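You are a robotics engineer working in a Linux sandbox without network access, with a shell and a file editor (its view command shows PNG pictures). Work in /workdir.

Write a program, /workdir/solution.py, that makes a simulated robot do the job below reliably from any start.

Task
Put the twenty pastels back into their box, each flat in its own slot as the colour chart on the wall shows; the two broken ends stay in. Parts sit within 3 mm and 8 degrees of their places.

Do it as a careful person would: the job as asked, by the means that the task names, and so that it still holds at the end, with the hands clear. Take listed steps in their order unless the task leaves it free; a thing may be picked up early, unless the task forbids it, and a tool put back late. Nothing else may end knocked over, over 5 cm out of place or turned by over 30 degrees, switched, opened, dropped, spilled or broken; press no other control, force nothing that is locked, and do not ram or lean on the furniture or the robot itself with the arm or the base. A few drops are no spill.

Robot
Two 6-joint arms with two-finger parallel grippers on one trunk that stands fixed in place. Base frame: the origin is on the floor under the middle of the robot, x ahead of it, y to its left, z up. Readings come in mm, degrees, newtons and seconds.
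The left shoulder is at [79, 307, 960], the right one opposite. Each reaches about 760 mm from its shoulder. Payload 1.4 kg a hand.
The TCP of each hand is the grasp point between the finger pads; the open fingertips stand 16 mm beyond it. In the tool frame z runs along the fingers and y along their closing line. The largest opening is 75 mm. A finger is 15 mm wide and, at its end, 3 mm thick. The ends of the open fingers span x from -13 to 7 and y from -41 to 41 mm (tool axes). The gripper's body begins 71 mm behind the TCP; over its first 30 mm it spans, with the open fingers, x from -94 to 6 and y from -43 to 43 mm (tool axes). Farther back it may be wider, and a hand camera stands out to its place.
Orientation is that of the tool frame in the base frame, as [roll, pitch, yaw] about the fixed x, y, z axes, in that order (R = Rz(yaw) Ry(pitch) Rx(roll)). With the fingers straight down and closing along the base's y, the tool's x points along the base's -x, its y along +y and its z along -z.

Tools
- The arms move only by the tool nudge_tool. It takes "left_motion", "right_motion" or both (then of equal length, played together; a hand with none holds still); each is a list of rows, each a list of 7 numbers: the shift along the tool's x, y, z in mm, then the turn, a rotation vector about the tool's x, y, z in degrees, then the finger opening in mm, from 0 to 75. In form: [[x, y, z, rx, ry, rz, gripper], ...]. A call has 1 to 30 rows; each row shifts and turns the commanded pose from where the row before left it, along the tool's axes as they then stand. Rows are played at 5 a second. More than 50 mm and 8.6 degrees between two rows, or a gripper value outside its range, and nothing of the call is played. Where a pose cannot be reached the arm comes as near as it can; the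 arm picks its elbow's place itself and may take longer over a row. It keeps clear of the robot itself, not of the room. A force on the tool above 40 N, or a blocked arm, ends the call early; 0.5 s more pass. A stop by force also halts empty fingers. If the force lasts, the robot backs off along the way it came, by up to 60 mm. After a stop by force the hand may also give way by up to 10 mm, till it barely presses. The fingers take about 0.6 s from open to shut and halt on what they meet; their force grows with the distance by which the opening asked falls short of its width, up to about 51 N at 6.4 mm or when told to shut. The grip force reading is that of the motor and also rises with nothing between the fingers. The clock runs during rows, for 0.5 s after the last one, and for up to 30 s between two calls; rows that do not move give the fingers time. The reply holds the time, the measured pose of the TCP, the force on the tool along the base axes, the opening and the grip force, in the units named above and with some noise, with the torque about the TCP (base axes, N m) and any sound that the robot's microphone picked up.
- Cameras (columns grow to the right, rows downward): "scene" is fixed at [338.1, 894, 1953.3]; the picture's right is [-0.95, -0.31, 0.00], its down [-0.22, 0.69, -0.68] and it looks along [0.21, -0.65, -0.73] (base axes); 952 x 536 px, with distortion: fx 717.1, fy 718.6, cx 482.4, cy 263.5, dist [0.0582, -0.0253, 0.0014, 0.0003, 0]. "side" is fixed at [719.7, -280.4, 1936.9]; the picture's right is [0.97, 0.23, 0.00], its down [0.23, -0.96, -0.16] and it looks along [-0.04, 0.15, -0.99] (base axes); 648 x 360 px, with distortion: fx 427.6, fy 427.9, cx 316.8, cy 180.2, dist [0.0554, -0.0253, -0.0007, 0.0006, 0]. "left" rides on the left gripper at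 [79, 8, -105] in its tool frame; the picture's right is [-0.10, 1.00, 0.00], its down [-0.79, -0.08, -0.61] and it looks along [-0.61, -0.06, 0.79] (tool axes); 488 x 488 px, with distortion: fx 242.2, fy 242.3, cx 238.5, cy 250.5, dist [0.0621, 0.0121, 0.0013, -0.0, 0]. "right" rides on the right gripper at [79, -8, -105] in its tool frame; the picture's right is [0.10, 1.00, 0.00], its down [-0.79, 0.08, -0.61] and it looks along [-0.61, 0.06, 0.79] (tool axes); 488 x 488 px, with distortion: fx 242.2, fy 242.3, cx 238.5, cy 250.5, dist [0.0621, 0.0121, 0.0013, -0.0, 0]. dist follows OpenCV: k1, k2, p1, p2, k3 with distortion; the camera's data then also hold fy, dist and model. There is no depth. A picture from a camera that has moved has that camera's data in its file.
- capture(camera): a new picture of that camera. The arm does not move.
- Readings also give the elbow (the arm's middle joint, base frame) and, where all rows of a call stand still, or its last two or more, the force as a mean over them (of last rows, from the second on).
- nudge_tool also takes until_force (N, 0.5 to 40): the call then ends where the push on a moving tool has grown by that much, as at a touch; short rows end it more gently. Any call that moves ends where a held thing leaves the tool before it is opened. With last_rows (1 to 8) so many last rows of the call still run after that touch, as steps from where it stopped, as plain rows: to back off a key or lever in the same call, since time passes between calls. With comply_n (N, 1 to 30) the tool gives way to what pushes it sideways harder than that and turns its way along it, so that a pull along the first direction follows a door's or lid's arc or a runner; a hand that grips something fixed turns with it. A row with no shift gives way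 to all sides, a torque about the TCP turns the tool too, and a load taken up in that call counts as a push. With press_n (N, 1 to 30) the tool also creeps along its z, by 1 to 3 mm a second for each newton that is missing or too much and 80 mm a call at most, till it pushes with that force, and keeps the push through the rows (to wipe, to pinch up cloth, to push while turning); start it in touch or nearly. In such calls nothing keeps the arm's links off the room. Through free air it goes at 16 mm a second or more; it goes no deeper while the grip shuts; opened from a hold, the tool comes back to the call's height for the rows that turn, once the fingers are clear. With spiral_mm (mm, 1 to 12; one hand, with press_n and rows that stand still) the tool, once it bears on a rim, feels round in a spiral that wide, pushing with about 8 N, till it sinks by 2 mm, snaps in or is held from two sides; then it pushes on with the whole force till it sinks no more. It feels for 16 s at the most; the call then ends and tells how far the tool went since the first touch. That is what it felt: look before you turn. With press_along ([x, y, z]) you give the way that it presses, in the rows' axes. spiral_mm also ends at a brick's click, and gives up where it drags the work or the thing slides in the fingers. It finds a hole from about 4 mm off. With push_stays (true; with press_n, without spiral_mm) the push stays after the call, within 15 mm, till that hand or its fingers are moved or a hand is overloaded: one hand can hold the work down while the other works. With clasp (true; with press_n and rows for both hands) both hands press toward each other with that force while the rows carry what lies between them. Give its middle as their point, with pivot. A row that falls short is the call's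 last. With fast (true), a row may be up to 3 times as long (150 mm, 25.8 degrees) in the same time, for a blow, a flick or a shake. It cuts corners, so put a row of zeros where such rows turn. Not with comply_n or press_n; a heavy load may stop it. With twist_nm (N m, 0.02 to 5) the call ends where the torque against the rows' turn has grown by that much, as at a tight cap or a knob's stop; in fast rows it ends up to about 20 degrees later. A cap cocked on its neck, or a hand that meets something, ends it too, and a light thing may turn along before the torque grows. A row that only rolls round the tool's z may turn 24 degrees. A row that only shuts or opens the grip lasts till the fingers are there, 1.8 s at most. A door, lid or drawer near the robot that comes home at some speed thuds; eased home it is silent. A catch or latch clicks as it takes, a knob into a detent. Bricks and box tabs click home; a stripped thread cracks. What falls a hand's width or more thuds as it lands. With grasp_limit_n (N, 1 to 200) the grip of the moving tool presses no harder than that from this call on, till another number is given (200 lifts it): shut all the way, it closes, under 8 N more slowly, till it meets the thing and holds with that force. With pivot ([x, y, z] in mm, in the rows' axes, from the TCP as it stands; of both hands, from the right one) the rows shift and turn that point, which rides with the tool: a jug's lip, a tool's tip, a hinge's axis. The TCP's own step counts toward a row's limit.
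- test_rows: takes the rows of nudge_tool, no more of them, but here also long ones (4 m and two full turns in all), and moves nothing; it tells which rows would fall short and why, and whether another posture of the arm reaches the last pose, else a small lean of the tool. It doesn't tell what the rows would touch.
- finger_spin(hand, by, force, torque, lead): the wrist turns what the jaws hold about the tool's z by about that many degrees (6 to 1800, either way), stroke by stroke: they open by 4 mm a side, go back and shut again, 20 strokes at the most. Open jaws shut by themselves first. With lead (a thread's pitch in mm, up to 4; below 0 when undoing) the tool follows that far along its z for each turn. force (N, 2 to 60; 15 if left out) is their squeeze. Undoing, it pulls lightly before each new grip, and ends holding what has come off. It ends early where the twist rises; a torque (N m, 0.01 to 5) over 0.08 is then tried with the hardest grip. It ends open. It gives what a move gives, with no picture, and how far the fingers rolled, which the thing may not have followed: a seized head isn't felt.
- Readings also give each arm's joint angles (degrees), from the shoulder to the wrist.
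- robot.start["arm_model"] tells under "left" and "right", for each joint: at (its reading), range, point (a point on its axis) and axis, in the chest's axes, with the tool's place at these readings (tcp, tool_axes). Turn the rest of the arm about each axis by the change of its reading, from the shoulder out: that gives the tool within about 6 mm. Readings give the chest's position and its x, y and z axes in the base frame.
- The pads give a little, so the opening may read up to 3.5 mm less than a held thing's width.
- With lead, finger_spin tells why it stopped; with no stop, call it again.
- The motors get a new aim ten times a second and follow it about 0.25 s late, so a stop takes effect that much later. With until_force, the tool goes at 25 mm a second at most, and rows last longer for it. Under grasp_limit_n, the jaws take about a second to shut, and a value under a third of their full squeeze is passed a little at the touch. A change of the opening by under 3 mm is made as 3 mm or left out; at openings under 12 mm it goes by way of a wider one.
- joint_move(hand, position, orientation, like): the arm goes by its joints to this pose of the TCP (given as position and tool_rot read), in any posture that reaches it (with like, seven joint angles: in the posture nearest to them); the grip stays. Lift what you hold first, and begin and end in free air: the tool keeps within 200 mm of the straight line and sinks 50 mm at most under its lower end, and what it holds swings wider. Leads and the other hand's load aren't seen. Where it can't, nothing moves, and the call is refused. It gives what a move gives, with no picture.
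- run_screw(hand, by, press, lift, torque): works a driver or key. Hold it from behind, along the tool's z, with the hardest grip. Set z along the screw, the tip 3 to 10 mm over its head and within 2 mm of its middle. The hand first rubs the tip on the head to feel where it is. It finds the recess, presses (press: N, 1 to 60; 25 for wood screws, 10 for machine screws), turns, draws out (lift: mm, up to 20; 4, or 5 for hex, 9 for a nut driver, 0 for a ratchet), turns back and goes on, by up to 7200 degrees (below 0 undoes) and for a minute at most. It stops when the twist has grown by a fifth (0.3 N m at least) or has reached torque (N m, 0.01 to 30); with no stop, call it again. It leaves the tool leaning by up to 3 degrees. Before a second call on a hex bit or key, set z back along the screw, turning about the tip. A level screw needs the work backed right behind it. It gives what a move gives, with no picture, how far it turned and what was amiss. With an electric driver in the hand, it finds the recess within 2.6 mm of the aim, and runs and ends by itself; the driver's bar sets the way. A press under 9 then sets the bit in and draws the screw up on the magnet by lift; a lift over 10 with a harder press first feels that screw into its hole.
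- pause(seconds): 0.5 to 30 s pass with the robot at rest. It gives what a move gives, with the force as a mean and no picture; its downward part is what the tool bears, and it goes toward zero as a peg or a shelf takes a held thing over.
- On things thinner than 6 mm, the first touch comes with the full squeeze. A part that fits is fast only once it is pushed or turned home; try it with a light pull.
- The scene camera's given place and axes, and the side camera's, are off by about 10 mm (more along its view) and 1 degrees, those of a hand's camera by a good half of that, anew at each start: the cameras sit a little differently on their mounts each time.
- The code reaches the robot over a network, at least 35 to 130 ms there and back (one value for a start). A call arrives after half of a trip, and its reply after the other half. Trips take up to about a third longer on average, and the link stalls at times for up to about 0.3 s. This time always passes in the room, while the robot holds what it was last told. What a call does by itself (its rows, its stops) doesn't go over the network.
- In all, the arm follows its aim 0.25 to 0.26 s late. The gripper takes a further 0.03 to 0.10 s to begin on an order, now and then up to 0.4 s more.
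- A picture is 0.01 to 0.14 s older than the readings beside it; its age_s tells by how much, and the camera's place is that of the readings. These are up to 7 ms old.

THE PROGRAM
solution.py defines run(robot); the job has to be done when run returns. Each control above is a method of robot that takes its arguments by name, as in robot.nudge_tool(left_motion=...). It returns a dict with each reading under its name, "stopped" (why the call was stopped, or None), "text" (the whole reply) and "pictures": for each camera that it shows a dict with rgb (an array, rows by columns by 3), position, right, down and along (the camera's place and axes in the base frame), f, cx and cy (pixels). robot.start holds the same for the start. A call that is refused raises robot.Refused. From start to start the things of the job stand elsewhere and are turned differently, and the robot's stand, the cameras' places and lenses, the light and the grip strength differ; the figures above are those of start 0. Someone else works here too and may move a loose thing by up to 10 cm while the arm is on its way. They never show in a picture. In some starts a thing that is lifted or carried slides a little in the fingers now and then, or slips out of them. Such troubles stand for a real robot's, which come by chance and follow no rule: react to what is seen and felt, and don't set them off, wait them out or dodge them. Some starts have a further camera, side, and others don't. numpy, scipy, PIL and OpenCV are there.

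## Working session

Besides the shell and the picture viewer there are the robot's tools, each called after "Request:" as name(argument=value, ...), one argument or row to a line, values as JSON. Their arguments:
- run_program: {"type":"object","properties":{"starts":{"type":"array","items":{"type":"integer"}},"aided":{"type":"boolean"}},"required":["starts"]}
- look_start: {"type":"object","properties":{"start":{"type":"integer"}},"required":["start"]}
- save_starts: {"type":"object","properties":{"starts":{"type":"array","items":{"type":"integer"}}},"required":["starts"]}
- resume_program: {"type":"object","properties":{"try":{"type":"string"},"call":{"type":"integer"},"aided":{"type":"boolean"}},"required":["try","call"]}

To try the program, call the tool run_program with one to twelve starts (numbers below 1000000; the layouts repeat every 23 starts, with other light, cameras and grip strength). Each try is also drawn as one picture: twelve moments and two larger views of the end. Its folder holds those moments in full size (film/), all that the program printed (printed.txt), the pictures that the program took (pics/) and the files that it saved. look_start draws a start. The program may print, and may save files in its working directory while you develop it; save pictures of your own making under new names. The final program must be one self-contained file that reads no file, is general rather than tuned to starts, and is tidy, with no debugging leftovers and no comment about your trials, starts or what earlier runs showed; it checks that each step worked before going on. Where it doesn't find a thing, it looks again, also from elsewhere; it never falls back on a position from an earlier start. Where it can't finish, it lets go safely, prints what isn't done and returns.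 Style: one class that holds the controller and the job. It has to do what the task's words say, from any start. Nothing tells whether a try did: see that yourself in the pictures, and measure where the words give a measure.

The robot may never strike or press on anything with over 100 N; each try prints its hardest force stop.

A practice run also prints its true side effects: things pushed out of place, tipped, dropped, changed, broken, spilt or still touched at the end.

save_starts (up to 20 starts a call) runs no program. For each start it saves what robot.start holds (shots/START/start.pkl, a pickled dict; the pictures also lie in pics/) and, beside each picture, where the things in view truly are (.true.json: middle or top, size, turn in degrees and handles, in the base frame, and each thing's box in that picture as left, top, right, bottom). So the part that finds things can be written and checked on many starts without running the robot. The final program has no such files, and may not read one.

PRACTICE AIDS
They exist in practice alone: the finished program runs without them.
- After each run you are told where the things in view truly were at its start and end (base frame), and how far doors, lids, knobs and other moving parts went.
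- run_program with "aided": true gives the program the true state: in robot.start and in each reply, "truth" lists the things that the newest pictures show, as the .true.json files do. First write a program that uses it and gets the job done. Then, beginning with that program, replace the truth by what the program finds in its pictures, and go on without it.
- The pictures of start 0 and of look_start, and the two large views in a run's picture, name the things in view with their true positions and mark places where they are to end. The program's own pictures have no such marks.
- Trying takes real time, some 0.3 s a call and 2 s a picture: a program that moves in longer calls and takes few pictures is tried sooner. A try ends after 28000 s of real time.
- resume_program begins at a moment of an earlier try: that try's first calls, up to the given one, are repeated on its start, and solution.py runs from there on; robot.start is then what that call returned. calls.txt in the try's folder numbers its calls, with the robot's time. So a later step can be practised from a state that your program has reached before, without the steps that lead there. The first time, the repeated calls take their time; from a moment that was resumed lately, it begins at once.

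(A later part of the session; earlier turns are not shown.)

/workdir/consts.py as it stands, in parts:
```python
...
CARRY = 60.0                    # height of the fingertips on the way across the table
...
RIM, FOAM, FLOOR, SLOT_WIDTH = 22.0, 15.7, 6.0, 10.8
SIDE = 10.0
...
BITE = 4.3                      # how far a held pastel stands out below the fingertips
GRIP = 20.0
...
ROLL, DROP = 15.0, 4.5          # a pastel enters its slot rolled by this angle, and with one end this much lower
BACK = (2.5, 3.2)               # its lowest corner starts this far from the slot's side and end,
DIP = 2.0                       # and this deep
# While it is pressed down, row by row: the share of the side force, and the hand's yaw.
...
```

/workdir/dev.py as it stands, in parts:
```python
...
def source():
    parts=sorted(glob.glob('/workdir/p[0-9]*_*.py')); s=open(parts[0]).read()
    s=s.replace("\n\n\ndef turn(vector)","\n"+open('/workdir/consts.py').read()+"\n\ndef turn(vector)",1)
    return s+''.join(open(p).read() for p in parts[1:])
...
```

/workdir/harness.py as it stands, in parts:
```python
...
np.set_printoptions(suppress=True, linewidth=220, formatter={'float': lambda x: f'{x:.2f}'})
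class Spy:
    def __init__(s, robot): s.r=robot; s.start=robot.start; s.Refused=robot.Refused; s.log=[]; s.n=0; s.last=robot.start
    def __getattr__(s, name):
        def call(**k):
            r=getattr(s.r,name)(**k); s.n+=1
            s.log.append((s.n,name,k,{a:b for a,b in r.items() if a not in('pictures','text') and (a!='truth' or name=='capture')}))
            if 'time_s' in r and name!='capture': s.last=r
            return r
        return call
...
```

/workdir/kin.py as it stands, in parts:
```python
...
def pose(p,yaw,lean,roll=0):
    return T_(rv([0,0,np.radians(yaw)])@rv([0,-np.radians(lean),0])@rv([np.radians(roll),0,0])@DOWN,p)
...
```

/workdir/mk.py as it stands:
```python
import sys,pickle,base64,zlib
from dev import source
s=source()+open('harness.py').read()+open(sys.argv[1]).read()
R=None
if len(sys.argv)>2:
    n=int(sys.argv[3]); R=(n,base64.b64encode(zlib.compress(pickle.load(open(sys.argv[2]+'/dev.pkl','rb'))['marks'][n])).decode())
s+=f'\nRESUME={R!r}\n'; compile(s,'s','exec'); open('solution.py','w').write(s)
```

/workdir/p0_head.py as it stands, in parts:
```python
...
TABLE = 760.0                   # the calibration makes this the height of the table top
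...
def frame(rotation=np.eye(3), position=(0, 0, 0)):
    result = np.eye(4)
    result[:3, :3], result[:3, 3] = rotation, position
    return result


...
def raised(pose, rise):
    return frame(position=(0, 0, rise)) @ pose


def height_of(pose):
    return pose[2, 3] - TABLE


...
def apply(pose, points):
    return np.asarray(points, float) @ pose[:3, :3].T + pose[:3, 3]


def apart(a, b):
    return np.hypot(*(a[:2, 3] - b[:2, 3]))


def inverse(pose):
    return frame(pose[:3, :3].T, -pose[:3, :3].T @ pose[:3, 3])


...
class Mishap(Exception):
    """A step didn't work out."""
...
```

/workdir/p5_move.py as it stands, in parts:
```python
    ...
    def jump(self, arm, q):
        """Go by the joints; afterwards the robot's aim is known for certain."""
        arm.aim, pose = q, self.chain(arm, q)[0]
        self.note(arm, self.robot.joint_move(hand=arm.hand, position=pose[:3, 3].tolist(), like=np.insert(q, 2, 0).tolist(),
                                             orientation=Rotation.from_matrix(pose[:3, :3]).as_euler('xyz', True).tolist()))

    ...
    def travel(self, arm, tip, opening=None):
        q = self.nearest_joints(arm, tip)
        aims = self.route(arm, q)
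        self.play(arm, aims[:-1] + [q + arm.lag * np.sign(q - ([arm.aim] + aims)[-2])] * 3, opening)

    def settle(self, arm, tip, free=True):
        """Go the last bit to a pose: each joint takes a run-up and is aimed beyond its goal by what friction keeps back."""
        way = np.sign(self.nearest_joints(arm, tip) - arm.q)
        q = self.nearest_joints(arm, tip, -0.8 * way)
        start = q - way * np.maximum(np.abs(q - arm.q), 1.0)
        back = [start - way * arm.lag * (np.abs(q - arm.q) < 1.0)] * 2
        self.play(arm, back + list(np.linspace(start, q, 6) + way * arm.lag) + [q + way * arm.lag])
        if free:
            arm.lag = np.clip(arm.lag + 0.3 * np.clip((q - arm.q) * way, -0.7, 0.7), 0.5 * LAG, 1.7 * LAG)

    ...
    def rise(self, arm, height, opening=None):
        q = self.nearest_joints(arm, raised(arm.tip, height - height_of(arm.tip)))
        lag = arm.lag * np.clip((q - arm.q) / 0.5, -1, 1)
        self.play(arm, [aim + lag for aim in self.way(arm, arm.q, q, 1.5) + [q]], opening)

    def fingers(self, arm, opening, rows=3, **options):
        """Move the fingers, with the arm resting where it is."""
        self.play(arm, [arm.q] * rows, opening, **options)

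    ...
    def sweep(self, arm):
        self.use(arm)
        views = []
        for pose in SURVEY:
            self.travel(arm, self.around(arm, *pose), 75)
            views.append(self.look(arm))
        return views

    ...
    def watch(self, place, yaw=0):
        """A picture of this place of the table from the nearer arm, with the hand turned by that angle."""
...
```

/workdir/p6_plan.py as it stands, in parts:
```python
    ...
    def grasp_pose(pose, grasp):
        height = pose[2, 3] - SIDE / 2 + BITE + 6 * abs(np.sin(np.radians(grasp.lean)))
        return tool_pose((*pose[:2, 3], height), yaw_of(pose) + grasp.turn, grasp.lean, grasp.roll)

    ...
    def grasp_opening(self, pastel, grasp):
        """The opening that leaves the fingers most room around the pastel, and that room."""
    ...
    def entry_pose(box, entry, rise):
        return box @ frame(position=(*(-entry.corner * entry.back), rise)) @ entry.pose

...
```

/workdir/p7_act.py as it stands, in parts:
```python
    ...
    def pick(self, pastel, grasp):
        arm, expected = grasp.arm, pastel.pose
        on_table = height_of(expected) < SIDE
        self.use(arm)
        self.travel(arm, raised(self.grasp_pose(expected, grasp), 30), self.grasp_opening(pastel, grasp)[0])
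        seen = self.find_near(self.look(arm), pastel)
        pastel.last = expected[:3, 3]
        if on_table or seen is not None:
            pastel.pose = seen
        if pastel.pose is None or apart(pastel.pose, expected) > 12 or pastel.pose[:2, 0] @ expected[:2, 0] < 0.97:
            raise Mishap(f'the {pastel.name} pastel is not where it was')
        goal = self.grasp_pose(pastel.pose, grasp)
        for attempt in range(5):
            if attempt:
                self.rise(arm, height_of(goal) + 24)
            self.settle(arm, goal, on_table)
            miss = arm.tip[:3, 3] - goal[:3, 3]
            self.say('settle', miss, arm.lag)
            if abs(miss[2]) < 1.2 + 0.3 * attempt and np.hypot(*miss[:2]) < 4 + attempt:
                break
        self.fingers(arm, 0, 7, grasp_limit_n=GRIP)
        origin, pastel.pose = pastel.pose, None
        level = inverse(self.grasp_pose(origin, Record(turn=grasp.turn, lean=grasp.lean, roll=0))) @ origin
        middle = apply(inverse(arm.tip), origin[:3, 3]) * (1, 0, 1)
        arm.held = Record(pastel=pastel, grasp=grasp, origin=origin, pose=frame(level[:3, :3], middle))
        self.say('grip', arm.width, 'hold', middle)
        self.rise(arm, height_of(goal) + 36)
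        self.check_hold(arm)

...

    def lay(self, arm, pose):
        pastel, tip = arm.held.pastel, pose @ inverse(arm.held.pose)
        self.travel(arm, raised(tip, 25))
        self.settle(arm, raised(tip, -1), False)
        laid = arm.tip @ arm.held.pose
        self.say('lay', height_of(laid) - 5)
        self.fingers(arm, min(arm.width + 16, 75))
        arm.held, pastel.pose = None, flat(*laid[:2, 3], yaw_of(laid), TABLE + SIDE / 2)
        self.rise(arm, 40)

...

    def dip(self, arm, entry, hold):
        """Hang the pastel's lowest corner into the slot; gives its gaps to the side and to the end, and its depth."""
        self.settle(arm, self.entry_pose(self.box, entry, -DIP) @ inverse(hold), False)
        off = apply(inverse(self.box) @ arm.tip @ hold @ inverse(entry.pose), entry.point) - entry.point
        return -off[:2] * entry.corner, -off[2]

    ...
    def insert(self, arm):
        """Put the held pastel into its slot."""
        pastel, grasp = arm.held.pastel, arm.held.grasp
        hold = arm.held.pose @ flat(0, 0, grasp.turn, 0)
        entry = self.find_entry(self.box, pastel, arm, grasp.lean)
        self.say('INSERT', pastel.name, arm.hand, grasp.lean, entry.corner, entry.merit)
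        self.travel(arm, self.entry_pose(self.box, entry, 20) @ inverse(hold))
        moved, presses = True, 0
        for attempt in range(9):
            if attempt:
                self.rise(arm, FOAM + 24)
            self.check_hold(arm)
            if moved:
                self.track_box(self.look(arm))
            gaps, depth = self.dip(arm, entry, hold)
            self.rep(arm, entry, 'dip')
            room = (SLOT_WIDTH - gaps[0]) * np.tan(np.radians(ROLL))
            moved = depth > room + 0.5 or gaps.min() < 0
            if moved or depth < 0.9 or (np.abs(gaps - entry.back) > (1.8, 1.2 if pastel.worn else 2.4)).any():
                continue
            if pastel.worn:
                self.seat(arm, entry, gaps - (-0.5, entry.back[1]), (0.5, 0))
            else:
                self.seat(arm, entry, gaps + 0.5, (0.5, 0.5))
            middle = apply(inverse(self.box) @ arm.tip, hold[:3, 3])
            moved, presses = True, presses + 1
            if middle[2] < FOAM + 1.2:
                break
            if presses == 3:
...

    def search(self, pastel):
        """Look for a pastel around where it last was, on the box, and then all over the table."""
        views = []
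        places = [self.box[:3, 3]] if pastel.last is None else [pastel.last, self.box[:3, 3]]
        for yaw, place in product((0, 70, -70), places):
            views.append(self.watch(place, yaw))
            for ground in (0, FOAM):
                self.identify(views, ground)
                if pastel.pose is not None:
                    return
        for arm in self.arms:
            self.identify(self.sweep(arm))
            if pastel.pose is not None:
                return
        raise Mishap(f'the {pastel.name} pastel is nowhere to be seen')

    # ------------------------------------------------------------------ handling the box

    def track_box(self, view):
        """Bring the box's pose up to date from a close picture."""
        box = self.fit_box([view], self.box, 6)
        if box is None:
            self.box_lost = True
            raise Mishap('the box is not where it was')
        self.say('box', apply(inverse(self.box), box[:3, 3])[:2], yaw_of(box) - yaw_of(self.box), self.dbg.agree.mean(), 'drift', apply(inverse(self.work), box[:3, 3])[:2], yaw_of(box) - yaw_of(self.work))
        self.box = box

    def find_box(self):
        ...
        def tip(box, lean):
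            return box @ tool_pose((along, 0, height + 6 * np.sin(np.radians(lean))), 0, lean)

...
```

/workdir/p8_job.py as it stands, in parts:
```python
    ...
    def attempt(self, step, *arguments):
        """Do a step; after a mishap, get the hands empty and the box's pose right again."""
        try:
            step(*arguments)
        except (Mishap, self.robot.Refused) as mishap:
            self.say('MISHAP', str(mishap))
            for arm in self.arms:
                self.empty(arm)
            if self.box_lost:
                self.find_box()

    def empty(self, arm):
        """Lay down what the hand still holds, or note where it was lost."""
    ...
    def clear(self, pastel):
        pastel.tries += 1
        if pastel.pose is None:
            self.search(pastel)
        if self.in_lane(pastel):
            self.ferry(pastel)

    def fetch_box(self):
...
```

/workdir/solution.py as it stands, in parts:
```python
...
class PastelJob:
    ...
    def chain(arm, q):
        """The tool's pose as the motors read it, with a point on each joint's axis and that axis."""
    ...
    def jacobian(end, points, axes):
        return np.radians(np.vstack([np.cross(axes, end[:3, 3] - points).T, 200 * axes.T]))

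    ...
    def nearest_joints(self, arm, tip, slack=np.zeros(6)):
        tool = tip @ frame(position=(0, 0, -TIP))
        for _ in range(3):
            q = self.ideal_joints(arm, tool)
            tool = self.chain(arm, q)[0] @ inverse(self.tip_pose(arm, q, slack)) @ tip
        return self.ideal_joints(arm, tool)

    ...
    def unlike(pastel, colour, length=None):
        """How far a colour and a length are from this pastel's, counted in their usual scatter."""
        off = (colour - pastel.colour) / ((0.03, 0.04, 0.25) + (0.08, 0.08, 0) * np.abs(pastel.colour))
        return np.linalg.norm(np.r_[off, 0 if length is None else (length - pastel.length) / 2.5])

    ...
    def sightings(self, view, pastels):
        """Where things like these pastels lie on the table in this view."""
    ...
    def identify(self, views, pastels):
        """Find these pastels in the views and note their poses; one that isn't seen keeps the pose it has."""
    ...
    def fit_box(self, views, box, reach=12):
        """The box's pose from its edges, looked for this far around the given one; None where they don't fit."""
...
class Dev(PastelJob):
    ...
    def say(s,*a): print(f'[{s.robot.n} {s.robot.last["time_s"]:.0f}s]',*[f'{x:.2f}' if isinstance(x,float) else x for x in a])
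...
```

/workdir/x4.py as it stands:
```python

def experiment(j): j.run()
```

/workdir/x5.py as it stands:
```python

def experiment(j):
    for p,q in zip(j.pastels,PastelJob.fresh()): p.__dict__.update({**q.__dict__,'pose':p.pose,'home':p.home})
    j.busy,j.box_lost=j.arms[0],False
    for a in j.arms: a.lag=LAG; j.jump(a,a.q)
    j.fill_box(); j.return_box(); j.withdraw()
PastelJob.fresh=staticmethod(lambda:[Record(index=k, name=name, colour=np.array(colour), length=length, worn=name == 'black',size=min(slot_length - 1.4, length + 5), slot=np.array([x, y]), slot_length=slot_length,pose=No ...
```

View /workdir/v/a.png

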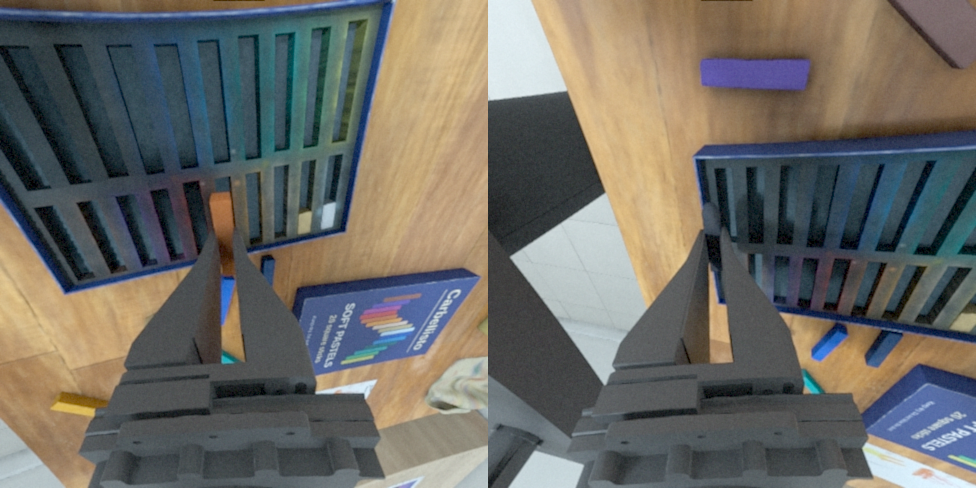

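```bash
cd /workdir && cp p5_move.py old/p5_c5.py && cp p7_act.py old/p7_c5.py && cp p8_job.py old/p8_c5.py
python3 - <<'EOF'
import re
def sub(path,a,b):
    s=open(path).read(); assert s.count(a)==1,(path,a,s.count(a)); open(path,'w').write(s.replace(a,b))
sub('p5_move.py',"""[-2])] * 3, opening)
""","""[-2])], opening)
        self.jump(arm, arm.aim)
""")
sub('p5_move.py',"""        way = np.sign(self.nearest_joints(arm, tip) - arm.q)
        q = self.nearest_joints(arm, tip, -0.8 * way)
        start = q - way * np.maximum(np.abs(q - arm.q), 1.0)
        back = [start - way * arm.lag * (np.abs(q - arm.q) < 1.0)] * 2
""","""        change = self.nearest_joints(arm, tip) - arm.q
        short = np.abs(change) < 1
        way = np.sign(np.where(short, 0.05 - self.jacobian(*self.chain(arm, arm.q))[2], change))
        q = self.nearest_joints(arm, tip, -0.8 * way)
        start = np.where(short, q - way, arm.q)
        back = [start - way * arm.lag * short] * 2
""")
sub('p6_plan.py',"""        height = pose[2, 3] - SIDE / 2 + BITE + 6 * abs(np.sin(np.radians(grasp.lean)))
""","""        height = max(pose[2, 3] - SIDE / 2 + BITE, (TABLE + FOAM + 2) * (height_of(pose) > SIDE))
        height += 6 * abs(np.sin(np.radians(grasp.lean)))
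""")
sub('p7_act.py',"""        self.travel(arm, raised(self.grasp_pose(expected, grasp), 30), self.grasp_opening(pastel, grasp)[0])
""","""        opening = self.grasp_opening(pastel, grasp)[0]
        self.travel(arm, raised(self.grasp_pose(expected, grasp), 30), opening)
""")
s=open('p7_act.py').read()
a=s.index("        for attempt in range(5):\n            if attempt:\n                self.rise(arm, height_of(goal) + 24)"); b=s.index("    def lay(")
s=s[:a]+'''        shift = np.zeros(3)
        for attempt in range(6):
            self.settle(arm, frame(position=shift) @ goal, on_table)
            miss = arm.tip[:3, 3] - goal[:3, 3]
            self.say('settle', miss, arm.lag)
            if abs(miss[2]) < 1.1 + 0.2 * attempt and np.hypot(*miss[:2]) < 3.5 + 0.5 * attempt:
                break
            shift -= 0.4 * np.clip(miss, -3, 3)
            self.rise(arm, height_of(goal) + 24)
        else:
            pastel.pose = None
            raise Mishap(f'the fingers do not get down beside the {pastel.name} pastel')
        self.fingers(arm, 0, 7, grasp_limit_n=GRIP)
        origin, pastel.pose = pastel.pose, None
        self.say('grip', arm.width)
        if not self.fits_grip(pastel, grasp):
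            self.fingers(arm, opening)
            self.rise(arm, CARRY)
            pastel.misses.append(origin)
            raise Mishap(f'the fingers have missed the {pastel.name} pastel')
        level = inverse(self.grasp_pose(origin, Record(turn=grasp.turn, lean=grasp.lean, roll=0))) @ origin
        middle = apply(inverse(arm.tip), origin[:3, 3]) * (1, 0, 1)
        arm.held = Record(pastel=pastel, grasp=grasp, origin=origin, pose=frame(level[:3, :3], middle))
        self.rise(arm, height_of(goal) + 36)
        self.check_hold(arm)

    @staticmethod
    def fits_grip(pastel, grasp):
        return abs(grasp.arm.width + 1 - (pastel.size if grasp.turn % 180 else SIDE)) < (5 if grasp.turn % 180 else 2)

    def check_hold(self, arm):
        if not self.fits_grip(arm.held.pastel, arm.held.grasp):
            arm.lost = arm.tip[:3, 3]
            raise Mishap(f'the {arm.held.pastel.name} pastel is not properly in the fingers')

'''+s[b:]
s=s.replace('''    def dip(self, arm, entry, hold):
        """Hang the pastel's lowest corner into the slot; gives its gaps to the side and to the end, and its depth."""
        self.settle(arm, self.entry_pose(self.box, entry, -DIP) @ inverse(hold), False)
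''','''    def dip(self, arm, entry, hold, shift):
        """Hang the pastel's lowest corner into the slot; gives its gaps to the side and to the end, and its depth."""
        self.settle(arm, self.entry_pose(self.box @ frame(position=shift), entry, -DIP) @ inverse(hold), False)
''')
s=s.replace('''        moved, presses = True, 0
''','''        moved, presses, shift = True, 0, np.zeros(3)
''')
s=s.replace('''            gaps, depth = self.dip(arm, entry, hold)
''','''            gaps, depth = self.dip(arm, entry, hold, shift)
''')
s=s.replace('''            moved = depth > room + 0.5 or gaps.min() < 0
            if moved or depth < 0.9 or (np.abs(gaps - entry.back) > (1.8, 1.2 if pastel.worn else 2.4)).any():
                continue
''','''            moved = depth > room + 0.8 or gaps.min() < 0
            if moved or depth < 0.9 or (np.abs(gaps - entry.back) > (1.9, 2.2 if pastel.worn else 3.2)).any():
                shift += 0.5 * np.clip([*((gaps - entry.back) * entry.corner), depth - DIP], -2, 2)
                continue
''')
a=s.index("    def search("); b=s.index("    # ------------------------------------------------------------------ handling the box")
s=s[:a]+'''    def search(self, pastel):
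        """Look for a pastel around where it last was, on the box, and then all over the table."""
        views = []
        places = [self.box[:3, 3]] if pastel.last is None else [pastel.last, self.box[:3, 3]]
        for yaw, place in product((0, 70, -70), places):
            views.append(self.watch(place, yaw))
            self.identify(views)
            if pastel.pose is not None:
                return
        found = [seen for view in views for seen in self.sightings(view, [pastel], FOAM)
                 if self.unlike(pastel, seen.colour, seen.length) < 4 and all(apart(seen.pose, miss) > 10 for miss in pastel.misses)]
        if found:
            pastel.pose = min(found, key=lambda seen: self.unlike(pastel, seen.colour, seen.length) + 10 * seen.misfit).pose
            return
        for arm in self.arms:
            self.identify(self.sweep(arm))
            if pastel.pose is not None:
                return
        raise Mishap(f'the {pastel.name} pastel is nowhere to be seen')

'''+s[b:]
s=s.replace('''        box = self.fit_box([view], self.box, 6)
''','''        box = self.fit_box([view], self.box, 6)
        box = self.fit_box([view], self.box, 14) if box is None else box
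''')
open('p7_act.py','w').write(s)
sub('p8_job.py','''                self.empty(arm)
            if self.box_lost:
                self.find_box()
''','''                self.empty(arm)
''')
sub('p8_job.py','''get the hands empty and the box's pose right again''','get the hands empty')
sub('p8_job.py','''        pastel.tries += 1
        if pastel.pose is None:
            self.search(pastel)
        grasp''','''        pastel.tries += 1
        if self.box_lost:
            self.find_box()
        if pastel.pose is None:
            self.search(pastel)
        grasp''')
sub('p0_head.py','pose=None, last=None,','pose=None, last=None, misses=[],')
sub('x5.py','pose=None, last=None,','pose=None, last=None, misses=[],')
sub('consts.py','BACK = (2.5, 3.2) ','BACK = (2.8, 4.5) ')
sub('consts.py','DIP = 2.0 ','DIP = 2.2 ')
EOF
python3 mk.py x4.py && grep -n "def run" solution.py && cat start0/pics/000_scene.true.json 2>/dev/null | head -c 1500; ls start0/pics
```

```text
1335:    def run(self):
1371:def run(robot):
000_left.json
000_left.png
000_right.json
000_right.png
000_scene.json
000_scene.png
000_side.json
000_side.png
```

```bash
cd /workdir && python3 - <<'EOF'
s=open('harness.py').read()
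s=s.replace("            r=getattr(s.r,name)(**k); s.n+=1\n","            if len(s.log)>=LIMIT: raise RuntimeError('call limit')\n            r=getattr(s.r,name)(**k); s.n+=1\n")
s=s.replace("class Spy:","LIMIT=800\nclass Spy:")
open('harness.py','w').write(s)
EOF
python3 mk.py x4.py
```

```text
(no output)
```

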